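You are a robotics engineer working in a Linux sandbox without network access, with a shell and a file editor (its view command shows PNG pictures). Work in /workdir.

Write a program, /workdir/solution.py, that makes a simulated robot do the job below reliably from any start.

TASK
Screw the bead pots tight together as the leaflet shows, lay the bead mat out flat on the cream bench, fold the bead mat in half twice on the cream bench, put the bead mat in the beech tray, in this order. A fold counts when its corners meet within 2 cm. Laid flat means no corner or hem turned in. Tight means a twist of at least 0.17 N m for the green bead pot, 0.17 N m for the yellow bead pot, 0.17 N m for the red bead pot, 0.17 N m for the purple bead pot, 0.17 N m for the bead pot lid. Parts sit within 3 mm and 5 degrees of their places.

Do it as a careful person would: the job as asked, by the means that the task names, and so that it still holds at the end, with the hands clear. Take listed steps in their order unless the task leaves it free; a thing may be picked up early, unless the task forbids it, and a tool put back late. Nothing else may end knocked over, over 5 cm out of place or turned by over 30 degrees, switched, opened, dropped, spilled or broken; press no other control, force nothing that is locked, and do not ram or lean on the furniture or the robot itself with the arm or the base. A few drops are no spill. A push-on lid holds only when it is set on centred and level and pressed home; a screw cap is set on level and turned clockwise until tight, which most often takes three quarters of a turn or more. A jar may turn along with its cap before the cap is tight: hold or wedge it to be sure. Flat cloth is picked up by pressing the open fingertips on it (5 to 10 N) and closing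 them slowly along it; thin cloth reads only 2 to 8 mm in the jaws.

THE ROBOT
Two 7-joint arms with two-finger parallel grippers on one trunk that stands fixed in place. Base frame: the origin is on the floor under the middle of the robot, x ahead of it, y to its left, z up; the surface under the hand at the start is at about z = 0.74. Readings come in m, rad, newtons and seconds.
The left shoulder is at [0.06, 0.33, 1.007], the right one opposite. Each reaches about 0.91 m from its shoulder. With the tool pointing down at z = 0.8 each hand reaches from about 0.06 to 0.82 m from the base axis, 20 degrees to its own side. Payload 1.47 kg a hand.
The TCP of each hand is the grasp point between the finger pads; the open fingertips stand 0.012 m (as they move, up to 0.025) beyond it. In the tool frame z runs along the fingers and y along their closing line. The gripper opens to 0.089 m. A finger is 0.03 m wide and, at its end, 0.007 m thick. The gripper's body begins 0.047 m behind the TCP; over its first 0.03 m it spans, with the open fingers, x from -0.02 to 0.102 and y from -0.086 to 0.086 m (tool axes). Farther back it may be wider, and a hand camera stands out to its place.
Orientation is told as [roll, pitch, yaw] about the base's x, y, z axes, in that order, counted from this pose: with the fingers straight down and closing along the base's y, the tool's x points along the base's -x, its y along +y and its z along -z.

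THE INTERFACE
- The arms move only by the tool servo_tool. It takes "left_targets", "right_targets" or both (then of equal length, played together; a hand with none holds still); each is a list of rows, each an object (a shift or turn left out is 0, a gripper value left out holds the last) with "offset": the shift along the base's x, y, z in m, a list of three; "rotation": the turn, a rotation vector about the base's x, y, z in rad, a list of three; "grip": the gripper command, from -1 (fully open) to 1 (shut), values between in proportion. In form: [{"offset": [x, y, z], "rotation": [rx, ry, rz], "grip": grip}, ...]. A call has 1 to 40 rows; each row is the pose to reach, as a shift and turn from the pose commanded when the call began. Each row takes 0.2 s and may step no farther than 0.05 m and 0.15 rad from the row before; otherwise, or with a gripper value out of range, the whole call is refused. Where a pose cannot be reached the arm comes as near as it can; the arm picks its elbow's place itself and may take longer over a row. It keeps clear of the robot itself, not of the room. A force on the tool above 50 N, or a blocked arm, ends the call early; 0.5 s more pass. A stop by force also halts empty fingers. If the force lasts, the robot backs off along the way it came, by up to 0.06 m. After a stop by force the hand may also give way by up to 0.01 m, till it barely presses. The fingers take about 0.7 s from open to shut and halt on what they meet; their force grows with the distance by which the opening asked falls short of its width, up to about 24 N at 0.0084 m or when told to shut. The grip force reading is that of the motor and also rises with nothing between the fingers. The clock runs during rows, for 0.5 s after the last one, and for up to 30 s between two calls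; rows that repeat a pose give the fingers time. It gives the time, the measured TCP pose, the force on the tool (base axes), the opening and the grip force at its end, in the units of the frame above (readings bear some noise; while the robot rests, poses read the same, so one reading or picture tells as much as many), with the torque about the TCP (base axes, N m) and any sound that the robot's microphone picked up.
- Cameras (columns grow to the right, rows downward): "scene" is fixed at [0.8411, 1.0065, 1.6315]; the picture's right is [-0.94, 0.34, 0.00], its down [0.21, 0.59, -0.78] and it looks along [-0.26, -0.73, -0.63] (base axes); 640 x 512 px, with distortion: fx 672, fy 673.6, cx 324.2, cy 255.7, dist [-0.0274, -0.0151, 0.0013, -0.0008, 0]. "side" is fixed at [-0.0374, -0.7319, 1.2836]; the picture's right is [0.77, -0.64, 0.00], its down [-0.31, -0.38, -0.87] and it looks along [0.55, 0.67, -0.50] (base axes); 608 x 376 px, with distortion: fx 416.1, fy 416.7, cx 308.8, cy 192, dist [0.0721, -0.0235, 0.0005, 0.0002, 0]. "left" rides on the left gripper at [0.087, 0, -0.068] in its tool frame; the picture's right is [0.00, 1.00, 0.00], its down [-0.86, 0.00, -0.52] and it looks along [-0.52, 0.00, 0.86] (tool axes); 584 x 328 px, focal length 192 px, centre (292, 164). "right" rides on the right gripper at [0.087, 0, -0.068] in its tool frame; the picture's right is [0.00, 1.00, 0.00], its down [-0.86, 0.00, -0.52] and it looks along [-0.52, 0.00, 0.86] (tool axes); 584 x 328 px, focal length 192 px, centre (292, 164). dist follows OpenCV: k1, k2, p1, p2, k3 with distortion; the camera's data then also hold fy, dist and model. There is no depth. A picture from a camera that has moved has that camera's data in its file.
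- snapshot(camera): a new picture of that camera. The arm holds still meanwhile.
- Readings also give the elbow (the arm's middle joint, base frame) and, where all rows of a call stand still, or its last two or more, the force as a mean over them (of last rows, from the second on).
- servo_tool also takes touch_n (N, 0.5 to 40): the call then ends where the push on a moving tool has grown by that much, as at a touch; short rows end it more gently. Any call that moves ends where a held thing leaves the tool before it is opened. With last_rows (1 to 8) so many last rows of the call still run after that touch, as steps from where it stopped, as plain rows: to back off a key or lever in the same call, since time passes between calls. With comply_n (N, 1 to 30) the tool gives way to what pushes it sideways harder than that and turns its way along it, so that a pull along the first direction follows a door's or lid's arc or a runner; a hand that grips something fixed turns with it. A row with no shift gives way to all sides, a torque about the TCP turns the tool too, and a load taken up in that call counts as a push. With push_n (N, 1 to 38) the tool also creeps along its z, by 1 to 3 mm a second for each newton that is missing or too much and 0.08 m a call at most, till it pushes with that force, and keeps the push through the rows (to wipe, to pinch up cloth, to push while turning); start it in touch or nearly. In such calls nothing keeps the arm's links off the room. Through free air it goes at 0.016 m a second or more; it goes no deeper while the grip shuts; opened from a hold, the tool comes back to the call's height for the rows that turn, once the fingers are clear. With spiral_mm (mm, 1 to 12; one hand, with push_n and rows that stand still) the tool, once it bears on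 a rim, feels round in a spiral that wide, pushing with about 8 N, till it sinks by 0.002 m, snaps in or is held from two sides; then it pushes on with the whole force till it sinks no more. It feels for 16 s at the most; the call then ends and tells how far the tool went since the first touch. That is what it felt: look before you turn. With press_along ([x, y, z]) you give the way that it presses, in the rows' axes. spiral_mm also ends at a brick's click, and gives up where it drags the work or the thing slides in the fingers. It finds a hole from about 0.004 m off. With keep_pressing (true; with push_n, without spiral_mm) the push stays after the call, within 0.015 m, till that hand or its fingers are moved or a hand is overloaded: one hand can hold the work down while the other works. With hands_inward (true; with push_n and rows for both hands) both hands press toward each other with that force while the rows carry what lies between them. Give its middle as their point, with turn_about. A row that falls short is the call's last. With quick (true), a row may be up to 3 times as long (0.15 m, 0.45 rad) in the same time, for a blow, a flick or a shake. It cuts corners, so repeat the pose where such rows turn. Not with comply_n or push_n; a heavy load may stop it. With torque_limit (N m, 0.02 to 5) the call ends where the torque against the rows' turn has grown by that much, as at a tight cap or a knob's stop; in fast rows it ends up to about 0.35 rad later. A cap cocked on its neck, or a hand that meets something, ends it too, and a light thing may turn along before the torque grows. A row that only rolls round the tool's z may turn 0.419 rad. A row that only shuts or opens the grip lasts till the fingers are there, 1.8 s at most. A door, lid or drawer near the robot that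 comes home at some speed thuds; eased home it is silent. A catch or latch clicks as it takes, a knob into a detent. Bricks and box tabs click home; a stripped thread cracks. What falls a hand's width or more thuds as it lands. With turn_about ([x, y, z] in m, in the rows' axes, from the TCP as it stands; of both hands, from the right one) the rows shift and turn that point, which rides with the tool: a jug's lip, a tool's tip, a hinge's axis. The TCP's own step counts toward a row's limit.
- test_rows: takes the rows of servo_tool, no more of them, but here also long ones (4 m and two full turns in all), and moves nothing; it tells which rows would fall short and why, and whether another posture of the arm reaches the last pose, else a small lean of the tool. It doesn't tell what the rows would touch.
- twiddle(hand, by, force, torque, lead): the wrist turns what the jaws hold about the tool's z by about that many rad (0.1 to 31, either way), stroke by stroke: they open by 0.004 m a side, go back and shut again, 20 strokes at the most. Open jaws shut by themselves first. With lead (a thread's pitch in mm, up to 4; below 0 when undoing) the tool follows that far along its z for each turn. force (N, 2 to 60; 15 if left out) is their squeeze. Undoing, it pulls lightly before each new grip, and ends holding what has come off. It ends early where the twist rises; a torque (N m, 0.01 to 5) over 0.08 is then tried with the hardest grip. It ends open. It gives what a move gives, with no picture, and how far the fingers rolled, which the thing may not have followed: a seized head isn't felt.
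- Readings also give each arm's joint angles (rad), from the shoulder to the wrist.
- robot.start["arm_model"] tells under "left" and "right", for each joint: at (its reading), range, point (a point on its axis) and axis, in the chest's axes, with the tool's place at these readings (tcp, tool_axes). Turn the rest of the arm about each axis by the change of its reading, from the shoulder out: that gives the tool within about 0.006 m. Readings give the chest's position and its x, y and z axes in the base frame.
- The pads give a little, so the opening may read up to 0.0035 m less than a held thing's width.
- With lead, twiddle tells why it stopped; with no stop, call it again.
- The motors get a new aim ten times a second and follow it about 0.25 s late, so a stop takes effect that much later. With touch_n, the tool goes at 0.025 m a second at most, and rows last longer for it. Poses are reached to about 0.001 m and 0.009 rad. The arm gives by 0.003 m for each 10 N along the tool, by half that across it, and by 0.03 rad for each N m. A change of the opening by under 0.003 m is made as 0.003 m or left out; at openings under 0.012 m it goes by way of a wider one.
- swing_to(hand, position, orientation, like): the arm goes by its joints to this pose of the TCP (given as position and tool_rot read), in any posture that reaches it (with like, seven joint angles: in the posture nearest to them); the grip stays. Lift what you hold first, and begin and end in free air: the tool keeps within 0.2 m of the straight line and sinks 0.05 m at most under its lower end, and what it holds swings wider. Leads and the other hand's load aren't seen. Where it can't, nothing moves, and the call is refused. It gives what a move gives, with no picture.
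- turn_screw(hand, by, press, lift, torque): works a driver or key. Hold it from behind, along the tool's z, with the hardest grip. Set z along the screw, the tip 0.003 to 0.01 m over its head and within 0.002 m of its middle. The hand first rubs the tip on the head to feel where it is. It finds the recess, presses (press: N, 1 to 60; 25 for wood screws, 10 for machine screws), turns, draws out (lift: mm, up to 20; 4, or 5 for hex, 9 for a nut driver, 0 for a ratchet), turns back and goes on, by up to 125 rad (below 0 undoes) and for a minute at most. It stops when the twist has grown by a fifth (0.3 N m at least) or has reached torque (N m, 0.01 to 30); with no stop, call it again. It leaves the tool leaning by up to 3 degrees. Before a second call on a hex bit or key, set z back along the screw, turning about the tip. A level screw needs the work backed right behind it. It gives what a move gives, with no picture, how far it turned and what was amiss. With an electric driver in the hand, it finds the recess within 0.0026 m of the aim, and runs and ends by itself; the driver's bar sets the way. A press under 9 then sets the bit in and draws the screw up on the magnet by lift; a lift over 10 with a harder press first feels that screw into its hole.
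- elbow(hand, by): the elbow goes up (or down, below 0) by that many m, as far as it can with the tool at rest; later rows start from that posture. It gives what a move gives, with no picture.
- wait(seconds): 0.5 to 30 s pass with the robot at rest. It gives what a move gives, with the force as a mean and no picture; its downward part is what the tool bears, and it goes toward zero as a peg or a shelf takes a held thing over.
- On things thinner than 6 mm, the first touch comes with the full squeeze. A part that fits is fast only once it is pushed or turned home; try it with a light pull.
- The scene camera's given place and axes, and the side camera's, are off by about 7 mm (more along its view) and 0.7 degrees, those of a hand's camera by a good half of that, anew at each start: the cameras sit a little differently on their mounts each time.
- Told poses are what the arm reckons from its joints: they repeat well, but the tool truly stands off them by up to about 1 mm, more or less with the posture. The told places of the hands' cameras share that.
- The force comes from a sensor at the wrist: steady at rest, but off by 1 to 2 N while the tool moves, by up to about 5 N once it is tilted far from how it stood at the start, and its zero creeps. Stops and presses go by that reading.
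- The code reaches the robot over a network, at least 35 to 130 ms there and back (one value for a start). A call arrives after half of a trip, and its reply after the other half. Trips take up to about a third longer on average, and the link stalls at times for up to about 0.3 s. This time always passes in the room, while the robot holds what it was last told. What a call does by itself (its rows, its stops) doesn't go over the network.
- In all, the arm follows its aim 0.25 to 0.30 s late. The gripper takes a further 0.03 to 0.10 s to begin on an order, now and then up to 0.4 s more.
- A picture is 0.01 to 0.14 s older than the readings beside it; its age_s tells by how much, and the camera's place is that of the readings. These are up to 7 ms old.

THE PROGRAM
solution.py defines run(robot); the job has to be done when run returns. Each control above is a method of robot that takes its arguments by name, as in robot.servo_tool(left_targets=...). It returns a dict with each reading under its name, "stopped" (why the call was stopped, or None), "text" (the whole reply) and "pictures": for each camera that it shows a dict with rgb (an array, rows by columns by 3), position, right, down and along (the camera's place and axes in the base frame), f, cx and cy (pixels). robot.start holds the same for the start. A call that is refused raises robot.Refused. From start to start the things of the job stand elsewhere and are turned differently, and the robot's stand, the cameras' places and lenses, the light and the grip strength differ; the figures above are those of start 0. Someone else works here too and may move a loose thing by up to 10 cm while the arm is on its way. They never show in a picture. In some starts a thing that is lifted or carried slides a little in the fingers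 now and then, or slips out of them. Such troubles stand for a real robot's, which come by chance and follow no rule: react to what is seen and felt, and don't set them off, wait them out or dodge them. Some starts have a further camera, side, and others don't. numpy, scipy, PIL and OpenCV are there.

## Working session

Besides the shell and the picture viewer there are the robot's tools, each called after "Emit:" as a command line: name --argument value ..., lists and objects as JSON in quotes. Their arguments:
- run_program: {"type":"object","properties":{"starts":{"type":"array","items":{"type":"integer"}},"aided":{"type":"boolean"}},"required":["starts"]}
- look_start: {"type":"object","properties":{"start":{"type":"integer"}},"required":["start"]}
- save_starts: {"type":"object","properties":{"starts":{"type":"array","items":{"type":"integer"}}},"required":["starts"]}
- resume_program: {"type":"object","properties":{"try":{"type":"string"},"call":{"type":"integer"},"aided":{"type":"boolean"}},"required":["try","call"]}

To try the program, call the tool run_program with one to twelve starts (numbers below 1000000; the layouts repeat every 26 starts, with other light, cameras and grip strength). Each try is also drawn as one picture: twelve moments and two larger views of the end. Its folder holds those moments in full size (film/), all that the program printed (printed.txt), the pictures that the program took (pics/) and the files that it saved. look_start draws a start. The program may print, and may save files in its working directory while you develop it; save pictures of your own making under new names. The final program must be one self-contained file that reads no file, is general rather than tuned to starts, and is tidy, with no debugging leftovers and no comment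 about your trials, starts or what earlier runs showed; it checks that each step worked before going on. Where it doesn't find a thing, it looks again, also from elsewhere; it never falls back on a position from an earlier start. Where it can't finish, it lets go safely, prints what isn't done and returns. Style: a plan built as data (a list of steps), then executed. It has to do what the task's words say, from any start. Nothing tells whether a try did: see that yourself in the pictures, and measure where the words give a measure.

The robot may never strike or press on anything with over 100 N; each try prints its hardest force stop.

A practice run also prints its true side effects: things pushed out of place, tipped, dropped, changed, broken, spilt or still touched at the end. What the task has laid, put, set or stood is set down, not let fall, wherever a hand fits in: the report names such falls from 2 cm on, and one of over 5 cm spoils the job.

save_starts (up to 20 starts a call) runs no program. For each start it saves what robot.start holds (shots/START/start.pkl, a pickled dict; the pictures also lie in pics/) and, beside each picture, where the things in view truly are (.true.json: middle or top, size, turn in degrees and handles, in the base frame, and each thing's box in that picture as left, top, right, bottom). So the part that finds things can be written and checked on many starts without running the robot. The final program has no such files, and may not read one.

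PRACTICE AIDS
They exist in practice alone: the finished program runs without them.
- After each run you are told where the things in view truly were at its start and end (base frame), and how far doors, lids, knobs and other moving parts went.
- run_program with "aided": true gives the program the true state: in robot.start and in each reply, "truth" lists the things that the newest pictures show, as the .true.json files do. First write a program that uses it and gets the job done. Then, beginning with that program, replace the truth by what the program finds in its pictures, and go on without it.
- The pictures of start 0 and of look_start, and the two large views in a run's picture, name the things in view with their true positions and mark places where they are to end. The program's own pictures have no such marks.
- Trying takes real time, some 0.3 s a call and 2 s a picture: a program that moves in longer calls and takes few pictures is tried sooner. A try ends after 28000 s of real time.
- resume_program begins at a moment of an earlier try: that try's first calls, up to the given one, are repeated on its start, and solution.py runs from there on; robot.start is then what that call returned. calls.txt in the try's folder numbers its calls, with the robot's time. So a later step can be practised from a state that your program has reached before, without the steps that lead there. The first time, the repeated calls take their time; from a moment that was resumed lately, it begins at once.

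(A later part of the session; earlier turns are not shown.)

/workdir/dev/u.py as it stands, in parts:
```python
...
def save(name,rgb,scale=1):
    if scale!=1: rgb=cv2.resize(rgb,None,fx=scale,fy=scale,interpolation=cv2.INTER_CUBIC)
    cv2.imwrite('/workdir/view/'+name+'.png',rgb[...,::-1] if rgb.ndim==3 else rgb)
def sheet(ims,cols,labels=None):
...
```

View /workdir/view/s.png

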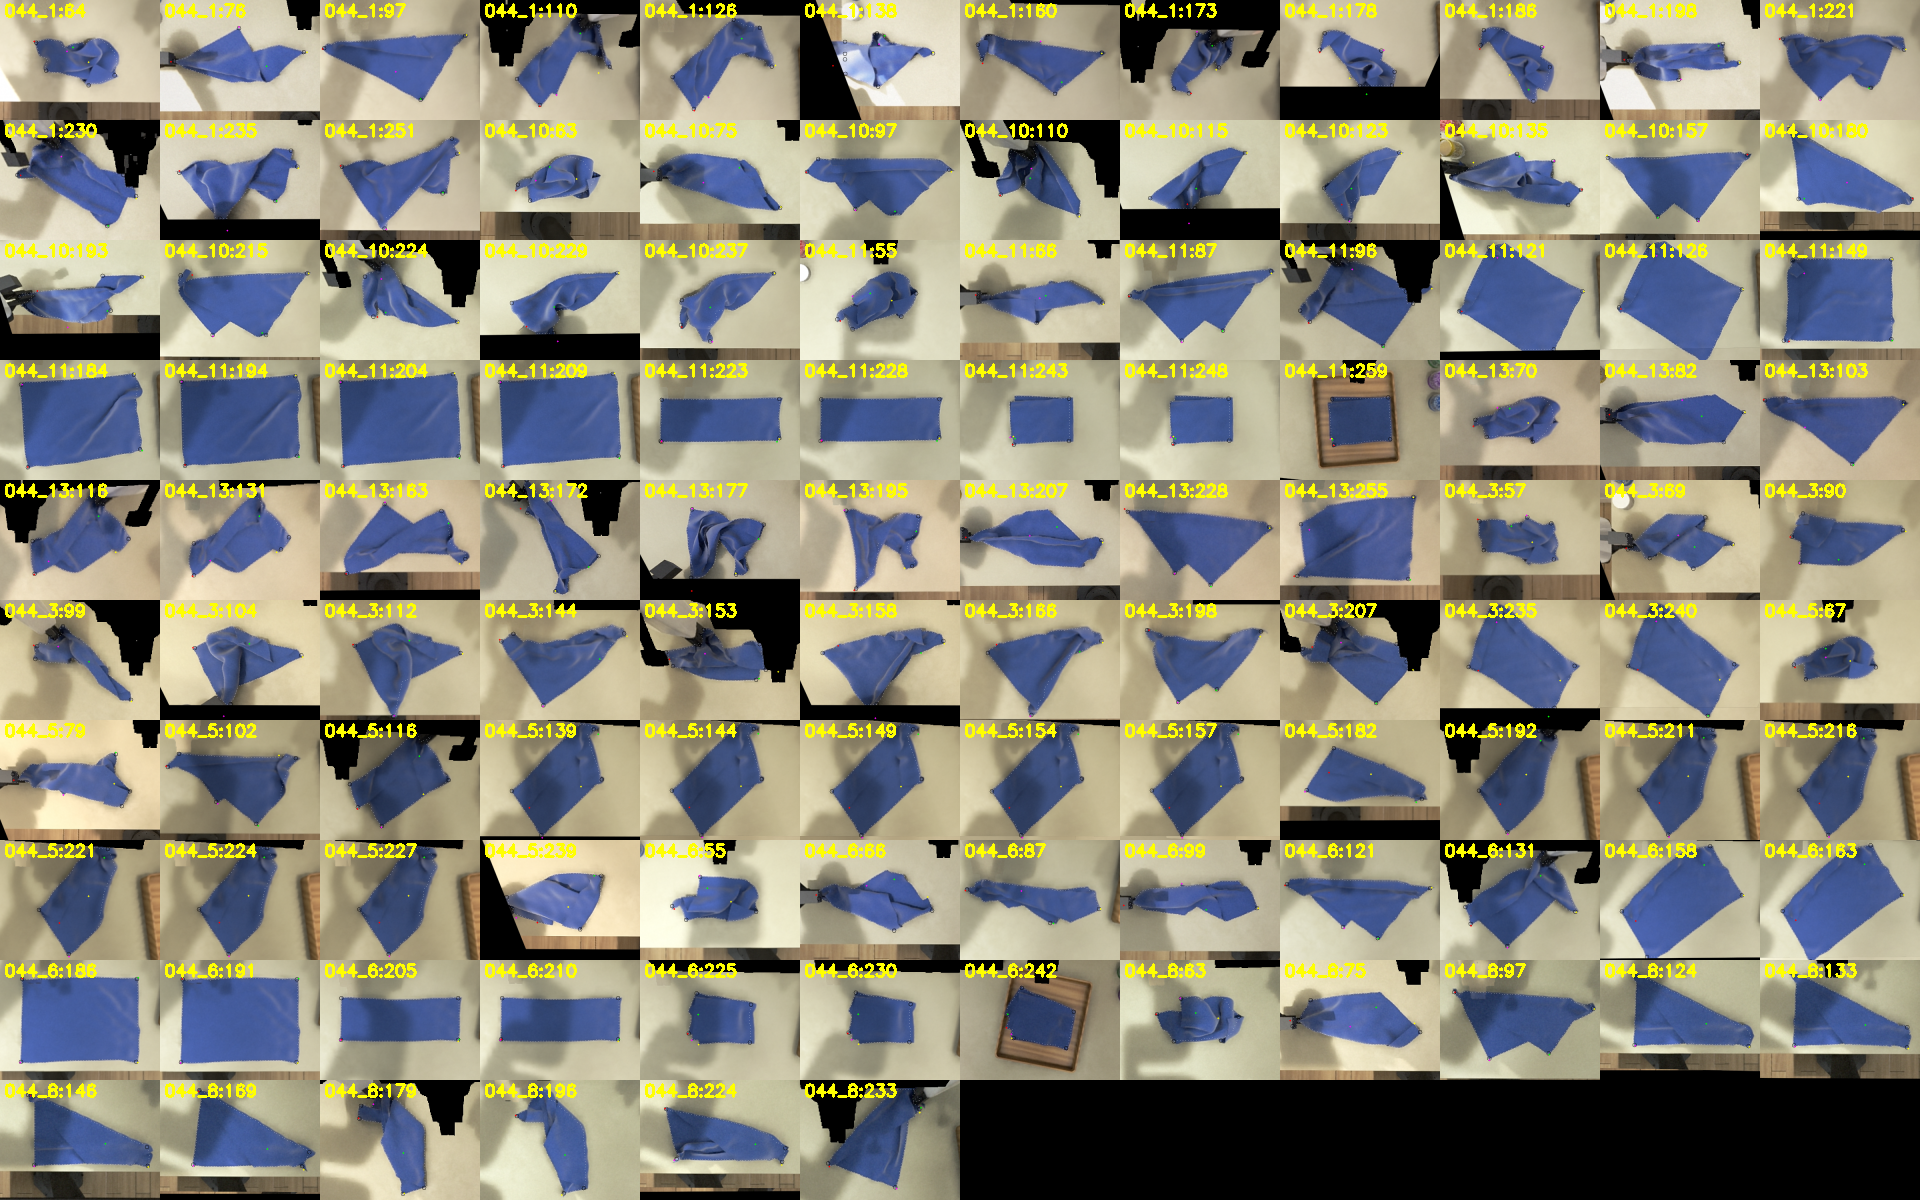

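```bash
cd /workdir/dev; for a in 13:228 10:157 8:97 5:268 1:251 11:87 6:121 3:198; do s=${a%:*}; n=${a#*:}; echo $a $(grep "^\[$n " /workdir/runs/044_start$s/log.txt | grep -E "\] hem|mat area" | sed -E 's/.*\] hem//; s/np.float64|array//g; s/.*\] \[\[/[[/; s/ +/ /g' | tr '\n' ' '); done; rm -f /workdir/view/s.png; cat > hp.py <<'E'
import sys
from u import *
ims=[];labs=[]
for a in sys.argv[2:]:
    r,n=a.split(':'); im=cv2.imread(f'/workdir/runs/{r}/m{int(n):03d}.png')[40:-20,10:-10,::-1].astype(float)
    g=im[...,2]; m=(im[...,2]-im[...,0])>40; w=cv2.erode(m.astype(np.uint8),np.ones((5,5))).astype(float)
    f=lambda s:cv2.GaussianBlur(g*w,(0,0),s)/np.maximum(cv2.GaussianBlur(w,(0,0),s),1e-3)
    v=np.where(m,np.clip(128+(f(.9)-f(6))*18,0,255),235).astype(np.uint8)
    ims.append(np.dstack([v]*3)); labs.append(a.replace('start',''))
save('s',sheet(ims,int(sys.argv[1]),labs))
E
python3 hp.py 4 044_start13:228 044_start10:157 044_start8:97 044_start5:268 044_start11:87 044_start6:121 044_start3:198 044_start10:97 044_start1:97 044_start13:103 044_start5:102 044_start8:124
```

```text
13:228 [[654,204,3],[421,-55,1],[596,-231,16],[460,54,2]] ((0.83), ([0.65, 0.19]), ([ 0.43, -0.05]))
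10:157 [[566,-202,15],[376,66,1],[563,219,1],[365,-56,1]] ((1.07), ([ 0.56, -0.2 ]), ([0.38, 0.07]))
8:97 [[537,207,26],[349,-76,1],[486,-210,5],[333,104,1]] ((0.66), ([ 0.49, -0.21]), ([0.34, 0.1 ]))
5:268 [[467,58,2],[621,-207,6],[433,-44,1],[635,201,17]] ((1.04), ([0.64, 0.19]), ([ 0.44, -0.04]))
1:251 [[571,226,15],[491,-81,20],[610,-130,1],[380,89,1]] ((0.47), ([ 0.65, -0.11]), ([0.57, 0.22]))
11:87 [[479,224,1],[374,-57,8],[547,-203,11],[341,66,1]] ((0.85), ([ 0.55, -0.2 ]), ([0.35, 0.07]))
6:121 [[506,228,1],[346,-52,11],[498,-213,10],[377,50,1]] ((1.0), ([0.51, 0.22]), ([ 0.35, -0.05]))
3:198 [[695,164,1],[515,-38,11],[675,-170,25],[477,77,1]] ((0.96), ([ 0.69, -0.17]), ([0.48, 0.08]))
```

View /workdir/view/s.png

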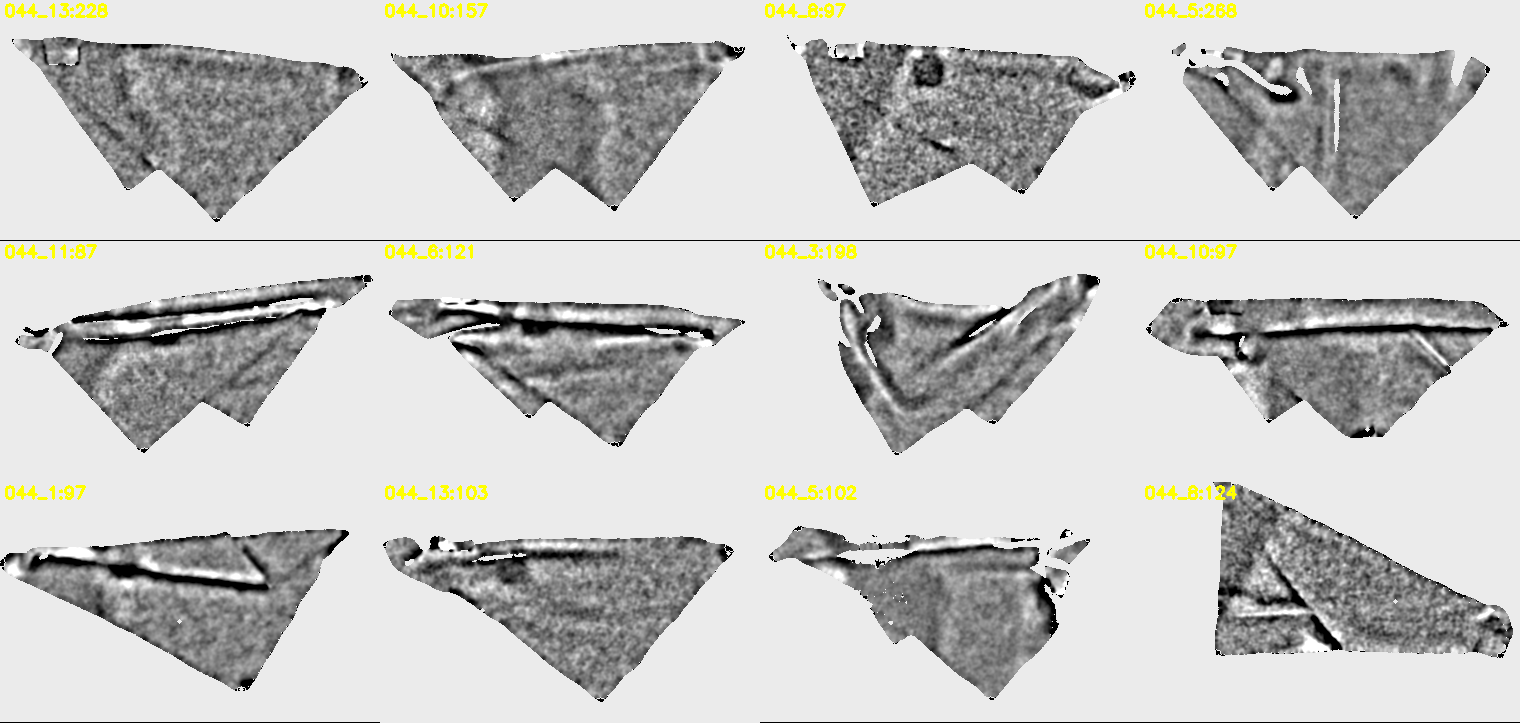

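```bash
cd /workdir/dev; ls -la . src x; wc -l src/*.py x/*.py; cat build.py
```

```text
.:
total 152
drwxr-xr-x 4 agent agent 4096 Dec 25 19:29 .
drwxr-xr-x 8 agent agent 4096 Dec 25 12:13 ..
-rw-r--r-- 1 agent agent   94 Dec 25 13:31 S.py
-rw-r--r-- 1 agent agent  972 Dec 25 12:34 a.py
-rw-r--r-- 1 agent agent  672 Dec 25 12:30 aid.py
-rw-r--r-- 1 agent agent 3016 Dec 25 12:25 base0.py
-rw-r--r-- 1 agent agent  458 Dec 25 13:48 build.py
-rw-r--r-- 1 agent agent  954 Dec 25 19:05 ck.py
-rw-r--r-- 1 agent agent 8399 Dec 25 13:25 cl.py
-rw-r--r-- 1 agent agent 5884 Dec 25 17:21 devlog.py
-rw-r--r-- 1 agent agent 1258 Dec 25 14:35 ds.py
-rw-r--r-- 1 agent agent  683 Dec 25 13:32 exp.py
-rw-r--r-- 1 agent agent 1163 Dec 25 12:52 exp1.py
-rw-r--r-- 1 agent agent  557 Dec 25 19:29 hp.py
-rw-r--r-- 1 agent agent 1364 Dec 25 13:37 lay.py
-rwxr-xr-x 1 agent agent  345 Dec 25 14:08 lg.sh
-rwxr-xr-x 1 agent agent  420 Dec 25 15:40 ml.sh
-rw-r--r-- 1 agent agent  777 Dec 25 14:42 mm.py
-rw-r--r-- 1 agent agent  361 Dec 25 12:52 oo.py
-rw-r--r-- 1 agent agent  487 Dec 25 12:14 sh.py
-rwxr-xr-x 1 agent agent  494 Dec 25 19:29 sm.sh
drwxr-xr-x 2 agent agent 4096 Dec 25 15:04 src
-rw-r--r-- 1 agent agent  339 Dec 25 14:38 sub.py
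-rw-r--r-- 1 agent agent 1866 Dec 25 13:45 t1.py
-rw-r--r-- 1 agent agent 2264 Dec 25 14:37 t10.py
-rw-r--r-- 1 agent agent  526 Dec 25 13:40 t2.py
-rw-r--r-- 1 agent agent  440 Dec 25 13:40 t3.py
-rw-r--r-- 1 agent agent 1340 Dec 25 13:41 t4.py
-rw-r--r-- 1 agent agent  686 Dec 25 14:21 t5.py
-rw-r--r-- 1 agent agent  264 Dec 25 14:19 t6.py
-rw-r--r-- 1 agent agent  286 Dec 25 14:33 t7.py
-rw-r--r-- 1 agent agent  426 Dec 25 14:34 t8.py
-rw-r--r-- 1 agent agent 1043 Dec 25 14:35 t9.py
-rw-r--r-- 1 agent agent 1950 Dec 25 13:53 u.py
drwxr-xr-x 2 agent agent 4096 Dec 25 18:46 x

src:
total 124
drwxr-xr-x 2 agent agent  4096 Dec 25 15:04 .
drwxr-xr-x 4 agent agent  4096 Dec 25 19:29 ..
-rw-r--r-- 1 agent agent  2063 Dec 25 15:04 00_head.py
-rw-r--r-- 1 agent agent  8963 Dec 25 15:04 10_motion.py
-rw-r--r-- 1 agent agent  6892 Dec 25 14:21 20_view.py
-rw-r--r-- 1 agent agent 12366 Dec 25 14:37 30_find.py
-rw-r--r-- 1 agent agent  3886 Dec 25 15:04 35_shape.py
-rw-r--r-- 1 agent agent  6326 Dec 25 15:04 40_scene.py
-rw-r--r-- 1 agent agent  9425 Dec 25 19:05 50_worker.py
-rw-r--r-- 1 agent agent 16846 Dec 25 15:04 60_pots.py
-rw-r--r-- 1 agent agent 13401 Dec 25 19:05 70_cloth.py
-rw-r--r-- 1 agent agent 10275 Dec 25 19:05 80_mat.py
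-rw-r--r-- 1 agent agent  1043 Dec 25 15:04 90_plan.py

x:
total 64
drwxr-xr-x 2 agent agent 4096 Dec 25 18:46 .
drwxr-xr-x 4 agent agent 4096 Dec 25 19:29 ..
-rw-r--r-- 1 agent agent  729 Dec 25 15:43 a1.py
-rw-r--r-- 1 agent agent  575 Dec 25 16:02 a2.py
-rw-r--r-- 1 agent agent  857 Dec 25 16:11 a3.py
-rw-r--r-- 1 agent agent 1081 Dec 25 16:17 a4.py
-rw-r--r-- 1 agent agent  143 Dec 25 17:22 b0.py
-rw-r--r-- 1 agent agent  339 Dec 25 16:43 b1.py
-rw-r--r-- 1 agent agent 1342 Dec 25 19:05 b2.py
-rw-r--r-- 1 agent agent 2052 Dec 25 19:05 bed.py
-rw-r--r-- 1 agent agent  608 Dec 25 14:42 e1.py
-rw-r--r-- 1 agent agent 1278 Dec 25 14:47 e2.py
-rw-r--r-- 1 agent agent  907 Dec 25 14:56 e3.py
-rw-r--r-- 1 agent agent  259 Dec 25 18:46 e4.py
-rw-r--r-- 1 agent agent  175 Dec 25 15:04 full.py
-rw-r--r-- 1 agent agent 1123 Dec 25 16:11 lib.py
    73 src/00_head.py
   215 src/10_motion.py
   141 src/20_view.py
   245 src/30_find.py
    89 src/35_shape.py
   124 src/40_scene.py
   194 src/50_worker.py
   350 src/60_pots.py
   267 src/70_cloth.py
   208 src/80_mat.py
    31 src/90_plan.py
    12 x/a1.py
    10 x/a2.py
    14 x/a3.py
    14 x/a4.py
     4 x/b0.py
     7 x/b1.py
    27 x/b2.py
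    33 x/bed.py
    13 x/e1.py
    21 x/e2.py
    14 x/e3.py
     6 x/e4.py
     4 x/full.py
    13 x/lib.py
  2129 total
import sys,glob,re
args=sys.argv[1:]; final='--final' in args; args=[a for a in args if a!='--final']
src=''.join(open(f).read() for f in sorted(glob.glob('/workdir/dev/src/*.py')))
src=src.rstrip()+'\n'
if final: src=''.join(l for l in src.splitlines(True) if not l.rstrip().endswith('# dev'))
else: args=['/workdir/dev/devlog.py']+args
for f in args: src+='\n\n'+open(f).read()
compile(src,'solution.py','exec')
open('/workdir/solution.py','w').write(src)
```

```bash
cd /workdir/dev; cat src/70_cloth.py
```

```text
# ---------------------------------------------------------------- handling the mat

PINCHED, DRAG_HEIGHT = 0.0006, 0.031
ALONG_X, ALONG_Y = np.eye(2)


@dataclass(frozen=True)
class Pinch:
    """Where the fingers meet and which way they open; if it is one-sided, only the finger ahead moves."""
    xy: np.ndarray
    across: np.ndarray
    width: float = 0.04
    one_sided: bool = False
    yaw: float = None

    @property
    def slide(self):
        """The hand's shift for each unit by which the jaws open."""
        return self.across / 2 * self.one_sided


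def bring_hands(worker, poses):
    """Brings one or both hands to their poses through free air; a hand that is in the way goes first."""
    arms = worker.arms
    for side in sorted(poses, key=lambda side: -dist(poses[side].at, arms.at(other_side(side)))):
        other = other_side(side)
        if dist(poses[side].at[:2], arms.at(other)[:2]) < 0.2 and not pinching(worker, other) and (
                other not in poses or dist(poses[other].at, arms.at(other)) > 0.01):
            worker.rest(other)
        worker.travel(side, poses[side], settle=0)


def look_down(worker, spots, height=0.25):
    """Views of the bench from above, {side: place to look at}."""
    poses = {}
    for side, xy in spots.items():
        pose = Pose(above((max(xy[0] + 0.07, 0.22 + 0.8 * height), xy[1]), height), 0.0, 0.4, 0.0)
        while not reaches(side, pose):
            pose = pose.over(pose.at[:2] + 0.02 * unit(SHOULDER[side][:2] - pose.at[:2]), pitch=pose.pitch * 0.85)
        poses[side] = replace(pose, yaw=float(np.clip(0.0, *yaw_range(side, pose.at))))
    bring_hands(worker, poses)
    worker.arms.follow({side: [pose] for side, pose in poses.items()}, settle=1)
    return [worker.look(side) for side in spots]


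def outline_of_mat(worker, views, height=0.002):
    scene = worker.scene
    shape = Shape(views, Grid(scene.bench.low - 0.04, scene.bench.high - (0.06, 0.0), 0.002), height)
    if shape.found:
        scene.note_mat(shape.grid.value(shape.mask, scene.grid.points) > 0.5)
    show(worker, views, shape)  # dev
    return shape


def see_mat(worker, height=0.002):
    """Looks at the mat with both hands empty, from more places till all of it is seen."""
    scene, views = worker.scene, []
    for forward, aside in ((0.0, 0.0), (-0.06, 0.06), (0.05, -0.06), (0.0, 0.35), (0.0, -0.35)):
        x, y = scene.mat_at + (forward, aside)
        sides = [side for side in SIDES if OUTWARD[side] * y > -0.22]
        views += look_down(worker, {side: (x, y + OUTWARD[side] * 0.13 * (len(sides) - 1)) for side in sides})
        shape = outline_of_mat(worker, views, height)
        if shape.whole:
            break
    if not shape.found:
        raise Trouble("the bead mat is nowhere to be seen")
    return shape


def pinching(worker, side):
    return side in worker.pinches and worker.arms.opening(side) > PINCHED


def touch_poses(worker, spots, width, liked=()):
    """Poses with the fingertips just over the bench, {side: (place, way in which the jaws open)}, that have room."""
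    def options(side, xy, across):
        yaws = yaws_like(side, xy, heading(across) + math.pi / 2, math.pi)
        return [leaned(side, Pose(above(xy, tip_length(width) + 0.004), yaw, width=width)) for yaw in yaws]

    def cost(poses):
        balls = {side: hand_balls([pose], width)[0] for side, pose in poses.items()}
        gap = min(worker.scene.gap(own[own[:, 3] > 0.01]).min() for own in balls.values())
        balls = {side: balls.get(side, worker.balls(side)) for side in SIDES}
        return (100 * max(0.02 - gap, 0) + 100 * max(0.04 - apart(*balls.values()).min(), 0)
                + 0.1 * sum(abs(pose.yaw - dict(liked).get(side, OUTWARD[side] * 1.2)) for side, pose in poses.items()))

    choices = itertools.product(*(options(side, *spot) for side, spot in spots.items()))
    return min((dict(zip(spots, poses)) for poses in choices), key=cost)


def touch_down(worker, poses, floor=0.0):
    bring_hands(worker, {side: pose.raised(0.07) for side, pose in poses.items()})
    worker.arms.follow({side: [pose.raised(floor)] for side, pose in poses.items()}, step=0.02, settle=1)


def work_jaws(arms, slides, widths, force):
    """Presses the fingertips on and takes the jaws through some openings, while each hand slides along."""
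    arms.call("servo_tool", push_n=force, **{
        f"{side}_targets": [{}] * 4 + [{"grip": grip_value(width), "offset": [*(slide * (width - widths[0])), 0.0]}
                                       for width in (*widths[1:], widths[-1])] for side, slide in slides.items()})


def pinch(worker, pinches, force=8, floor=0.0):
    """Pinches the mat, {side: Pinch}; a hand that comes up empty tries once more, wider and harder."""
    arms = worker.arms
    for wider in (0.0, 0.015):
        empty = {side: grip for side, grip in pinches.items() if not pinching(worker, side)}
        if empty:
            width = max(grip.width for grip in empty.values()) + wider
            touch_down(worker, touch_poses(worker, {side: (grip.xy + grip.slide * width, grip.across)
                                                    for side, grip in empty.items()}, width,
                                           {side: grip.yaw for side, grip in empty.items() if grip.yaw is not None}), floor)
            work_jaws(arms, {side: grip.slide for side, grip in empty.items()}, np.linspace(width, 0, 8),
                      force + 2 * bool(wider))
            worker.pinches.update(empty)
            arms.follow({side: [arms.pose(side).raised(0.012)] for side in empty}, step=0.012)
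            note("pinched", {side: (arms.opening(side), round(arms.pose(side).height, 4)) for side in empty})  # dev
    if not all(pinching(worker, side) for side in pinches):
        raise Setback("the bead mat could not be pinched")


def move_mat(worker, paths, step=0.03, settle=0):
    """Takes the pinching hands through lists of poses."""
    stopped = worker.arms.follow({side: [leaned(side, replace(pose, width=None)) for pose in poses]
                                  for side, poses in paths.items()}, step=step, settle=settle)
    if stopped not in (None, "out of reach") or not all(pinching(worker, side) for side in paths):
        raise Setback("the bead mat slipped from the fingers")


def turned_yaw(side, xy, yaw):
    """The yaw in the wrist's range that is the same as a yaw, or nearest to it."""
    low, high = yaw_range(side, xy)
    return float(np.clip((low + high) / 2 + wrap(yaw - (low + high) / 2), low - 0.15, high + 0.15))


def hang_by_one(worker, side, xy, height, turn):
    """Lifts the mat with one hand and lets it hang over a place, turned by an angle."""
    pose = worker.arms.pose(side)
    lifted = pose.over(pose.at, height)
    move_mat(worker, {side: [lifted, lifted.over(xy, yaw=turned_yaw(side, xy, pose.yaw + turn))]}, settle=3)


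def hands_line(arms):
    """The middle between the hands, the heading from the right one to the left one, and their distance."""
    left, right = (arms.at(side)[:2] for side in SIDES)
    return (left + right) / 2, math.pi / 2 + wrap(heading(left - right) - math.pi / 2), dist(left, right)


def swing(worker, stations, span=None, step=0.03, settle=0):
    """Takes both pinching hands through stations: (x and y of their middle, heading of their line, height)."""
    poses = {side: worker.arms.pose(side) for side in SIDES}
    middle, angle, now = hands_line(worker.arms)
    stations = np.array([(*middle, angle, poses["left"].height), *stations])
    stations = np.concatenate([np.linspace(a, b, 2 + int(abs(b[2] - a[2]) / 0.3))[1:] for a, b in zip(stations, stations[1:])])
    move_mat(worker, {side: [Pose(above((x, y) + OUTWARD[side] * (span or now) / 2 * toward(turned), height),
                                  pose.yaw + turned - angle) for x, y, turned, height in stations]
                      for side, pose in poses.items()}, step, settle)


def draw_taut(worker, longest, tension, fixed=None):
    """Moves the pinching hands apart, or one from the fixed one, till the mat pulls; returns the span."""
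    arms = worker.arms
    poses = {side: arms.pose(side) for side in SIDES}
    _, angle, span = hands_line(arms)
    way, shares = toward(angle), {side: 0.5 if fixed is None else side != fixed for side in SIDES}

    def pull():
        return (arms.read("right", "ft_force") - arms.read("left", "ft_force"))[:2] @ way

    arms.rows("left", [{}] * 3)
    loose, gain, pulls = pull(), 0.0, []
    while span + gain < longest and pull() - loose < tension:
        gain += 0.005 * tension
        move_mat(worker, {side: [pose.over(pose.at[:2] + OUTWARD[side] * shares[side] * gain * way)]
                          for side, pose in poses.items()}, settle=2)
        pulls.append(round(float(pull() - loose), 1))  # dev
    note("span", span + gain, pulls[-4:], len(pulls), mat_state(True))  # dev
    return span + gain


def hang_by_two(worker, ahead, height, slack=0.0):
    """Lifts the mat with both hands and hangs it along the bench's edge, so far ahead of it."""
    middle, angle, span = hands_line(worker.arms)
    place = (worker.scene.bench.low[0] + ahead, mat_line(worker.scene))
    swing(worker, [(*middle, angle, height * 0.9), (*place, math.pi / 2, height)], span - slack, settle=1)


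def draw_along(worker, stations):
    """Draws the mat that both hands hold through stations: (distance ahead of the bench's edge, height)."""
    scene = worker.scene
    edge, y = scene.bench.low[0], mat_line(scene)
    swing(worker, [(edge + ahead, y, math.pi / 2, height) for ahead, height in stations], step=0.022, settle=1)
    worker.trailing = ALONG_X * np.sign(stations[-2][0] - stations[-1][0])
    scene.mat_at = np.array([edge + stations[-1][0], y]) + 0.1 * worker.trailing
    note("laid", mat_state(True))  # dev


def let_go(worker, sides):
    """Opens the fingers where they are and lifts them clear."""
    arms = worker.arms
    arms.call("servo_tool", **{f"{side}_targets": [{"grip": grip_value(0.035)}] for side in sides})
    arms.follow({side: [arms.pose(side).raised(0.07)] for side in sides}, step=0.03)
    for side in sides:
        del worker.pinches[side]


def lay_down(worker, side, way, run):
    """Lowers the mat that hangs from one hand while moving along a way, so that it trails behind."""
    pose = worker.arms.pose(side)
    stations = ((0.0, pose.height - 0.015), (0.12, pose.height - 0.055), (run - 0.04, DRAG_HEIGHT + 0.008), (run, DRAG_HEIGHT))
    note("hung", mat_state(True))  # dev
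    move_mat(worker, {side: [pose.over(pose.at[:2] + way * ahead, height) for ahead, height in stations]},
             step=0.025, settle=1)
    worker.scene.mat_at = pose.at[:2] + way * (run - pose.height / 2)
    note("laid", mat_state(True))  # dev


def spread_out(worker, sides):
    """Lets go by opening the fingertips on the bench, which draws the pleat out again."""
    arms, slides = worker.arms, {}
    for side in sides:
        across = toward(arms.pose(side).yaw + math.pi / 2)
        outward = np.sign(across @ (arms.at(side) - arms.at(other_side(side)))[:2])
        slides[side] = outward * across / 2 * worker.pinches.pop(side).one_sided
    arms.follow({side: [arms.pose(side).over(arms.at(side), tip_length(0) + 0.003)] for side in sides}, step=0.01)
    work_jaws(arms, slides, np.linspace(0, 0.05, 7), 5)
    arms.follow({side: [arms.pose(side).raised(0.08)] for side in sides}, step=0.03)


def slip_off(worker, way, wipe):
    """Lets go of a fold; the trailing finger stays where it is, then wipes the pleat over."""
    arms, width = worker.arms, 0.027
    rows = [{"grip": grip_value(width * share), "offset": [*(way * width / 2 * share), 0.0]} for share in (0.33, 0.66, 1, 1)]
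    rows += [{"offset": [*(way * (width / 2 + wipe * share)), rise]}
             for share, rise in ((0.33, 0.002), (0.66, 0.004), (1, 0.008), (1, 0.04), (1, 0.075))]
    arms.call("servo_tool", **{f"{side}_targets": rows for side in worker.pinches})
    worker.pinches.clear()


def abandon_mat(worker):
    """Brings what the hands still hold of the mat over the bench, lowers it, lets go and lifts them clear."""
    arms, scene = worker.arms, worker.scene
    holding = [side for side in SIDES if pinching(worker, side)]
    for side in set(worker.pinches) - set(holding):
        let_go(worker, [side])
    for side in holding:
        pose = arms.pose(side)
        if pose.height > 0.07:
            inside = np.array([scene.bench.low[0] + 0.17, mat_line(scene) + OUTWARD[side] * 0.08])
            if len(holding) == 1:
                worker.rest(other_side(side))
            arms.go(side, *(leaned(side, station) for station in (
                pose.over(inside, pose.height + 0.03), pose.over(inside + OUTWARD[side] * 0.15 * ALONG_Y, 0.05))), step=0.025)
            scene.mat_at = inside
        let_go(worker, [side])


def stroke(worker, strokes):
    """Presses the shut fingertips on the mat and draws them along, {side: (start, shift)}."""
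    arms = worker.arms
    touch_down(worker, touch_poses(worker, strokes, 0.0), -0.002)
    arms.call("servo_tool", push_n=4, **{
        f"{side}_targets": [{}] * 5 + [{"offset": [*(share * shift), 0.0]} for share in np.linspace(0, 1, 7)]
        for side, (_, shift) in strokes.items()})
    arms.follow({side: [arms.pose(side).raised(0.07)] for side in strokes}, step=0.03)
```

```bash
cd /workdir/dev; cat src/80_mat.py; cat x/b2.py
```

```text
# ---------------------------------------------------------------- laying the mat flat

FOLD2, ROUNDS = (0.04, 10), 24
MAT_DIAGONAL = math.hypot(MAT_LONG, MAT_SHORT)
TIP_DEPTH = 0.026


def square_to(way):
    return np.array([-way[1], way[0]])


def tip_pinch(xy, inward):
    return Pinch(xy + TIP_DEPTH * inward, square_to(inward), 0.044)


def hem_pinch(tip, partner):
    """A pinch by a corner that closes along the hem which leads to another corner."""
    along, other = tip.arms_toward(partner)
    inward = square_to(along) * np.sign(square_to(along) @ other)
    return Pinch(tip.xy + 0.046 * along + 0.018 * inward, -along, 0.04, one_sided=True)


def loose_tip(worker, shape):
    """The tip of a heap that is most likely a corner of the mat and that the left hand can get at."""
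    scene = worker.scene

    def merit(tip):
        inside = tip.xy + TIP_DEPTH * tip.inward
        cramped = max(0.06 - scene.gap(np.array([*above(inside, 0.02), 0.0])), 0, scene.bench.outside(inside) + 0.02)
        return (dist(tip.xy, shape.centre) - 0.04 * max(tip.angle - 1.6, 0) - 3 * cramped
                + 3 * min(spare_reach("left", above(inside, 0.03)), 0))

    return max(shape.tips(widest=math.pi), key=merit)


def trail_out(worker, tip):
    """Hangs the mat by a tip and trails it out to the left; returns the tip at its far end."""
    arms, scene = worker.arms, worker.scene
    end = np.array([scene.bench.low[0] + 0.14, min(scene.bench.high[1] - 0.07, mat_line(scene) + 0.36)])
    worker.rest("right")
    pinch(worker, {"left": tip_pinch(tip.xy, tip.inward)})
    hang_by_one(worker, "left", end - 0.52 * ALONG_Y, MAT_DIAGONAL + 0.005, -math.pi / 2 - heading(tip.inward))
    lay_down(worker, "left", ALONG_Y, 0.52)
    shape = outline_of_mat(worker, look_down(worker, {"right": end - 0.36 * ALONG_Y}))
    if not shape.found:
        raise Setback("the bead mat's far end is not to be seen")
    return max(shape.tips(widest=math.pi), key=lambda far: dist(far.xy, arms.at("left")[:2]))


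def hang_diagonal(worker, shape):
    """Finds a diagonal by trailing the mat, draws it taut and lays it down, so that the other corners trail."""
    tip = trail_out(worker, loose_tip(worker, shape))
    pinch(worker, {"right": tip_pinch(tip.xy, unit(tip.inward + unit(worker.arms.at("left")[:2] - tip.xy)))})
    hang_by_two(worker, 0.1, 0.26, slack=0.012)
    draw_taut(worker, MAT_DIAGONAL - 2 * TIP_DEPTH - 0.008, 2.0)
    draw_along(worker, ((-0.05, 0.26), (-0.05, 0.16), (0.1, 0.06), (0.225, DRAG_HEIGHT)))
    spread_out(worker, SIDES)


def trailing_corner(shape, origin, way, least):
    """The corner-like tip that lies farthest along a way from a place, if it lies well that way; or None."""
    def lead(tip):
        return (tip.xy - origin) @ way

    tips = [tip for tip in shape.tips(widest=2.1) if lead(tip) > least and tip.inward @ way < -0.6]
    return max(tips, key=lambda tip: lead(tip) - 0.1 * abs(tip.angle - math.pi / 2), default=None)


def peel(worker, shape, tip):
    """Turns the flap with this corner over like a page, then draws the mat taut by the opposite corner."""
    arms, scene = worker.arms, worker.scene
    edge, y = scene.bench.low[0], tip.xy[1]
    side = "left" if y > shape.centre[1] else "right"
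    other = other_side(side)
    worker.rest(other)
    pinch(worker, {side: replace(tip_pinch(tip.xy, tip.inward), yaw=0.0)})
    for end in (edge + 0.335, edge + 0.02):
        pose = arms.pose(side)
        move_mat(worker, {side: [pose.over((pose.at[0] + share * (end - pose.at[0]), y), height)
                                 for share, height in ((0.1, 0.11), (0.5, 0.18), (0.85, 0.1), (1.0, 0.045))]}, 0.025, 1)
        way = ALONG_X * np.sign(pose.at[0] - end)
        shape = outline_of_mat(worker, look_down(worker, {other: (end + 0.22 * way[0], y + OUTWARD[other] * 0.22)}))
        opposite = trailing_corner(shape, arms.at(side)[:2], way, 0.17)
        note("peeled", opposite and (opposite.xy, opposite.angle))  # dev
        if opposite:
            pinch(worker, {other: replace(tip_pinch(opposite.xy, opposite.inward), yaw=OUTWARD[other] * math.pi * (way[0] < 0))})
            draw_taut(worker, MAT_DIAGONAL - 2 * TIP_DEPTH - 0.02, 2.0, fixed=side)
            worker.trailing = way
            let_go(worker, SIDES)
            return
        worker.rest(other)
    worker.trailing = np.zeros(2)
    let_go(worker, [side])


def free_hem(shape, trailing):
    """Two corners, the left one first, with a long hem lying straight between them; or None."""
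    def flaw(pair):
        bends = [math.acos(min(tip.arms_toward(other.xy)[0] @ unit(other.xy - tip.xy), 1)) for tip, other in (pair, pair[::-1])]
        return (sum(bends) + 0.7 * sum(abs(tip.angle - math.pi / 2) for tip in pair)
                + 15 * abs(dist(pair[0].xy, pair[1].xy) - MAT_LONG + 0.005)
                + (trailing @ (pair[0].xy + pair[1].xy - 2 * shape.centre) < 0))

    pair = min(itertools.combinations(shape.tips(), 2), key=flaw, default=None)
    note("hem", pair and (round(flaw(pair), 2), pair[0].xy.round(2), pair[1].xy.round(2)))  # dev
    return sorted(pair, key=lambda tip: -tip.xy[1]) if pair and flaw(pair) < 1.9 else None


def lay_by_hem(worker, shape, hem, overturn=False):
    """Hangs the mat by a long hem and lays it out with that hem leading, or else turns it over."""
    left, right = hem
    near = square_to(left.xy - right.xy) @ (shape.centre - right.xy) < 0
    pinch(worker, {"left": hem_pinch(left, right.xy), "right": hem_pinch(right, left.xy)})
    backward = near and not overturn
    hang_by_two(worker, 0.29 if backward else 0.1, 0.27, slack=0.012)
    draw_taut(worker, MAT_LONG - 0.06, 1.2)
    if backward:
        draw_along(worker, ((0.29, 0.235), (0.21, 0.2), (0.07, DRAG_HEIGHT + 0.012), (0.045, DRAG_HEIGHT)))
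    elif near:
        draw_along(worker, ((-0.07, 0.27), (-0.07, 0.19), (0.15, 0.07), (0.21, 0.055)))
        return let_go(worker, SIDES)
    else:
        draw_along(worker, ((0.0, 0.27), (0.0, 0.17), (0.17, DRAG_HEIGHT + 0.012), (0.3, DRAG_HEIGHT)))
    spread_out(worker, SIDES)


def smooth(worker, shape, far):
    """Draws the two corners of the near or the far hem apart."""
    left, right = shape.corners[[3, 2] if far else [0, 1]]
    strokes = {}
    for side, corner, other in (("left", left, right), ("right", right, left)):
        outward = unit(corner - shape.centre)
        strokes[side] = corner - 0.022 * outward, 0.035 * unit(unit(corner - other) + 0.5 * outward)
    stroke(worker, strokes)


def lies_flat(scene, shape):
    """Whether the outline is the whole mat's, with no corner or hem missing from it, and is on the bench."""
    short = np.tile((MAT_LONG, MAT_SHORT), 2) - shape.sides
    note("flat?", round(shape.share, 3), (short * 1000).round(), round(shape.dents * 1000))  # dev
    return shape.share > 0.95 and short.max() < 0.013 and shape.dents < 0.009 and scene.bench.outside(shape.rim).max() < 0


def lay_flat(worker):
    pass


# ---------------------------------------------------------------- folding the mat and putting it away

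def folded_to(shape, size):
    """Whether an outline is that of a neat packet of this size; layers that miss each other make it larger."""
    over = shape.box.size - size
    note("folded?", (over * 1000).round(1), round(shape.share, 3), round(shape.dents * 1000))  # dev
    return True


def fold_lengthwise(worker):
    """Lifts the mat by its middle line, so that the halves hang together, and lays it down again."""
    near_left, near_right, far_right, far_left = see_mat(worker).corners
    ends = {"left": (near_left + far_left) / 2, "right": (near_right + far_right) / 2}
    along = unit(ends["left"] - ends["right"])
    pinch(worker, {side: Pinch(end - 0.02 * OUTWARD[side] * along + 0.003 * square_to(along), square_to(along))
                   for side, end in ends.items()})
    hang_by_two(worker, -0.03, 0.165)
    draw_along(worker, ((-0.03, 0.09), (0.055, DRAG_HEIGHT + 0.012), (0.24, DRAG_HEIGHT)))
    slip_off(worker, ALONG_X, 0.02)
    if not folded_to(see_mat(worker), (MAT_LONG, MAT_SHORT / 2)):
        raise Setback("the corners of the first fold do not meet")


def fold_across(worker):
    """Lifts the strip by its middle and lays it down with the fold toward the tray."""
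    scene = worker.scene
    strip = see_mat(worker).box
    end = np.array([np.clip(scene.tray.centre[0], *scene.bench.low[0] + np.array([0.13, 0.25])), mat_line(scene) - 0.08])
    worker.rest("right")
    pinch(worker, {"left": Pinch(strip.centre, toward(strip.yaw), FOLD2[0])}, force=FOLD2[1])
    hang_by_one(worker, "left", end + 0.34 * ALONG_Y, MAT_LONG / 2 + 0.04, math.pi / 2 - strip.yaw)
    lay_down(worker, "left", -ALONG_Y, 0.34)
    slip_off(worker, -ALONG_Y, 0.0)
    if not folded_to(see_mat(worker), (MAT_LONG / 2, MAT_SHORT / 2)):
        raise Setback("the corners of the second fold do not meet")


def put_in_tray(worker):
    """Draws the packet by its fold over the tray's rim, so that its layers trail together."""
    arms, tray = worker.arms, worker.scene.tray
    packet = see_mat(worker).box
    ways = [(toward(tray.yaw + turn * math.pi / 2), tray.size[turn % 2]) for turn in range(4)]
    way, length = min(ways, key=lambda option: option[0][1])
    spine = packet.place((0.016 - packet.size[0] / 2, 0.0))
    end = tray.centre + way * min(MAT_LONG / 4 - 0.006, length / 2 - 0.035)
    worker.rest("left")
    pinch(worker, {"right": Pinch(spine, -toward(packet.yaw), 0.04, one_sided=True)}, force=4, floor=0.004)
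    pose = arms.pose("right")
    over = pose.over(end, yaw=pose.yaw + wrap(heading(-way) - packet.yaw))
    move_mat(worker, {"right": [pose.over(spine - 0.04 * toward(packet.yaw), 0.09), over.over(end - 0.2 * way, 0.09),
                                over.over(end - 0.1 * way, 0.09), over.over(end - 0.02 * way, 0.045),
                                over.over(end, DRAG_HEIGHT + TRAY_FLOOR)]}, step=0.018, settle=1)
    arms.grip("right", 0.025)
    worker.pinches.clear()
    arms.go("right", arms.pose("right").raised(0.08), step=0.02)
    worker.scene.mat_at = tray.centre
    shape = see_mat(worker, TRAY_FLOOR + 0.004)
    note("in tray", tray.outside(shape.rim).max())  # dev
    folded_to(shape, (MAT_LONG / 2, MAT_SHORT / 2))


def flatten(w):
    strokes, far, last = 0, True, None
    for _ in range(7):
        shape = see_mat(w)
        if lies_flat(w.scene, shape): return True
        try:
            hem = free_hem(shape, w.trailing) if last else None
            tip = trailing_corner(shape, shape.centre, -ALONG_X, 0.05) if last in ("diagonal", "hem") else None
            if shape.share > 0.88 and strokes < 2:
                far = not far if strokes else shape.sides[2] < shape.sides[0]
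                strokes += 1; note("ACT smooth", far); smooth(w, shape, far)
            elif hem and (shape.share > 0.56 or not tip):
                strokes = 0; last = "hem"; note("ACT hem"); lay_by_hem(w, shape, hem)
            elif tip:
                last = "peel"; note("ACT peel"); peel(w, shape, tip)
            else:
                strokes = 0; last = "diagonal"; note("ACT diagonal"); hang_diagonal(w, shape)
        except Setback as setback:
            note("setback", setback); abandon_mat(w)
def MAIN(robot):
    global FOLD2
    w = bed(robot)
    k = int(abs(round(robot.start["left_position"][0] * 1e4)))
    FOLD2 = [(.04, 8), (.04, 16), (.06, 16)][k // 2 % 3]; note("FOLD2", FOLD2)
    if flatten(w):
        for step in PLAN[[s.action for s in PLAN].index(lay_flat) + 1:]:
            note("STEP", step.words); step.action(w, *step.arguments)
```

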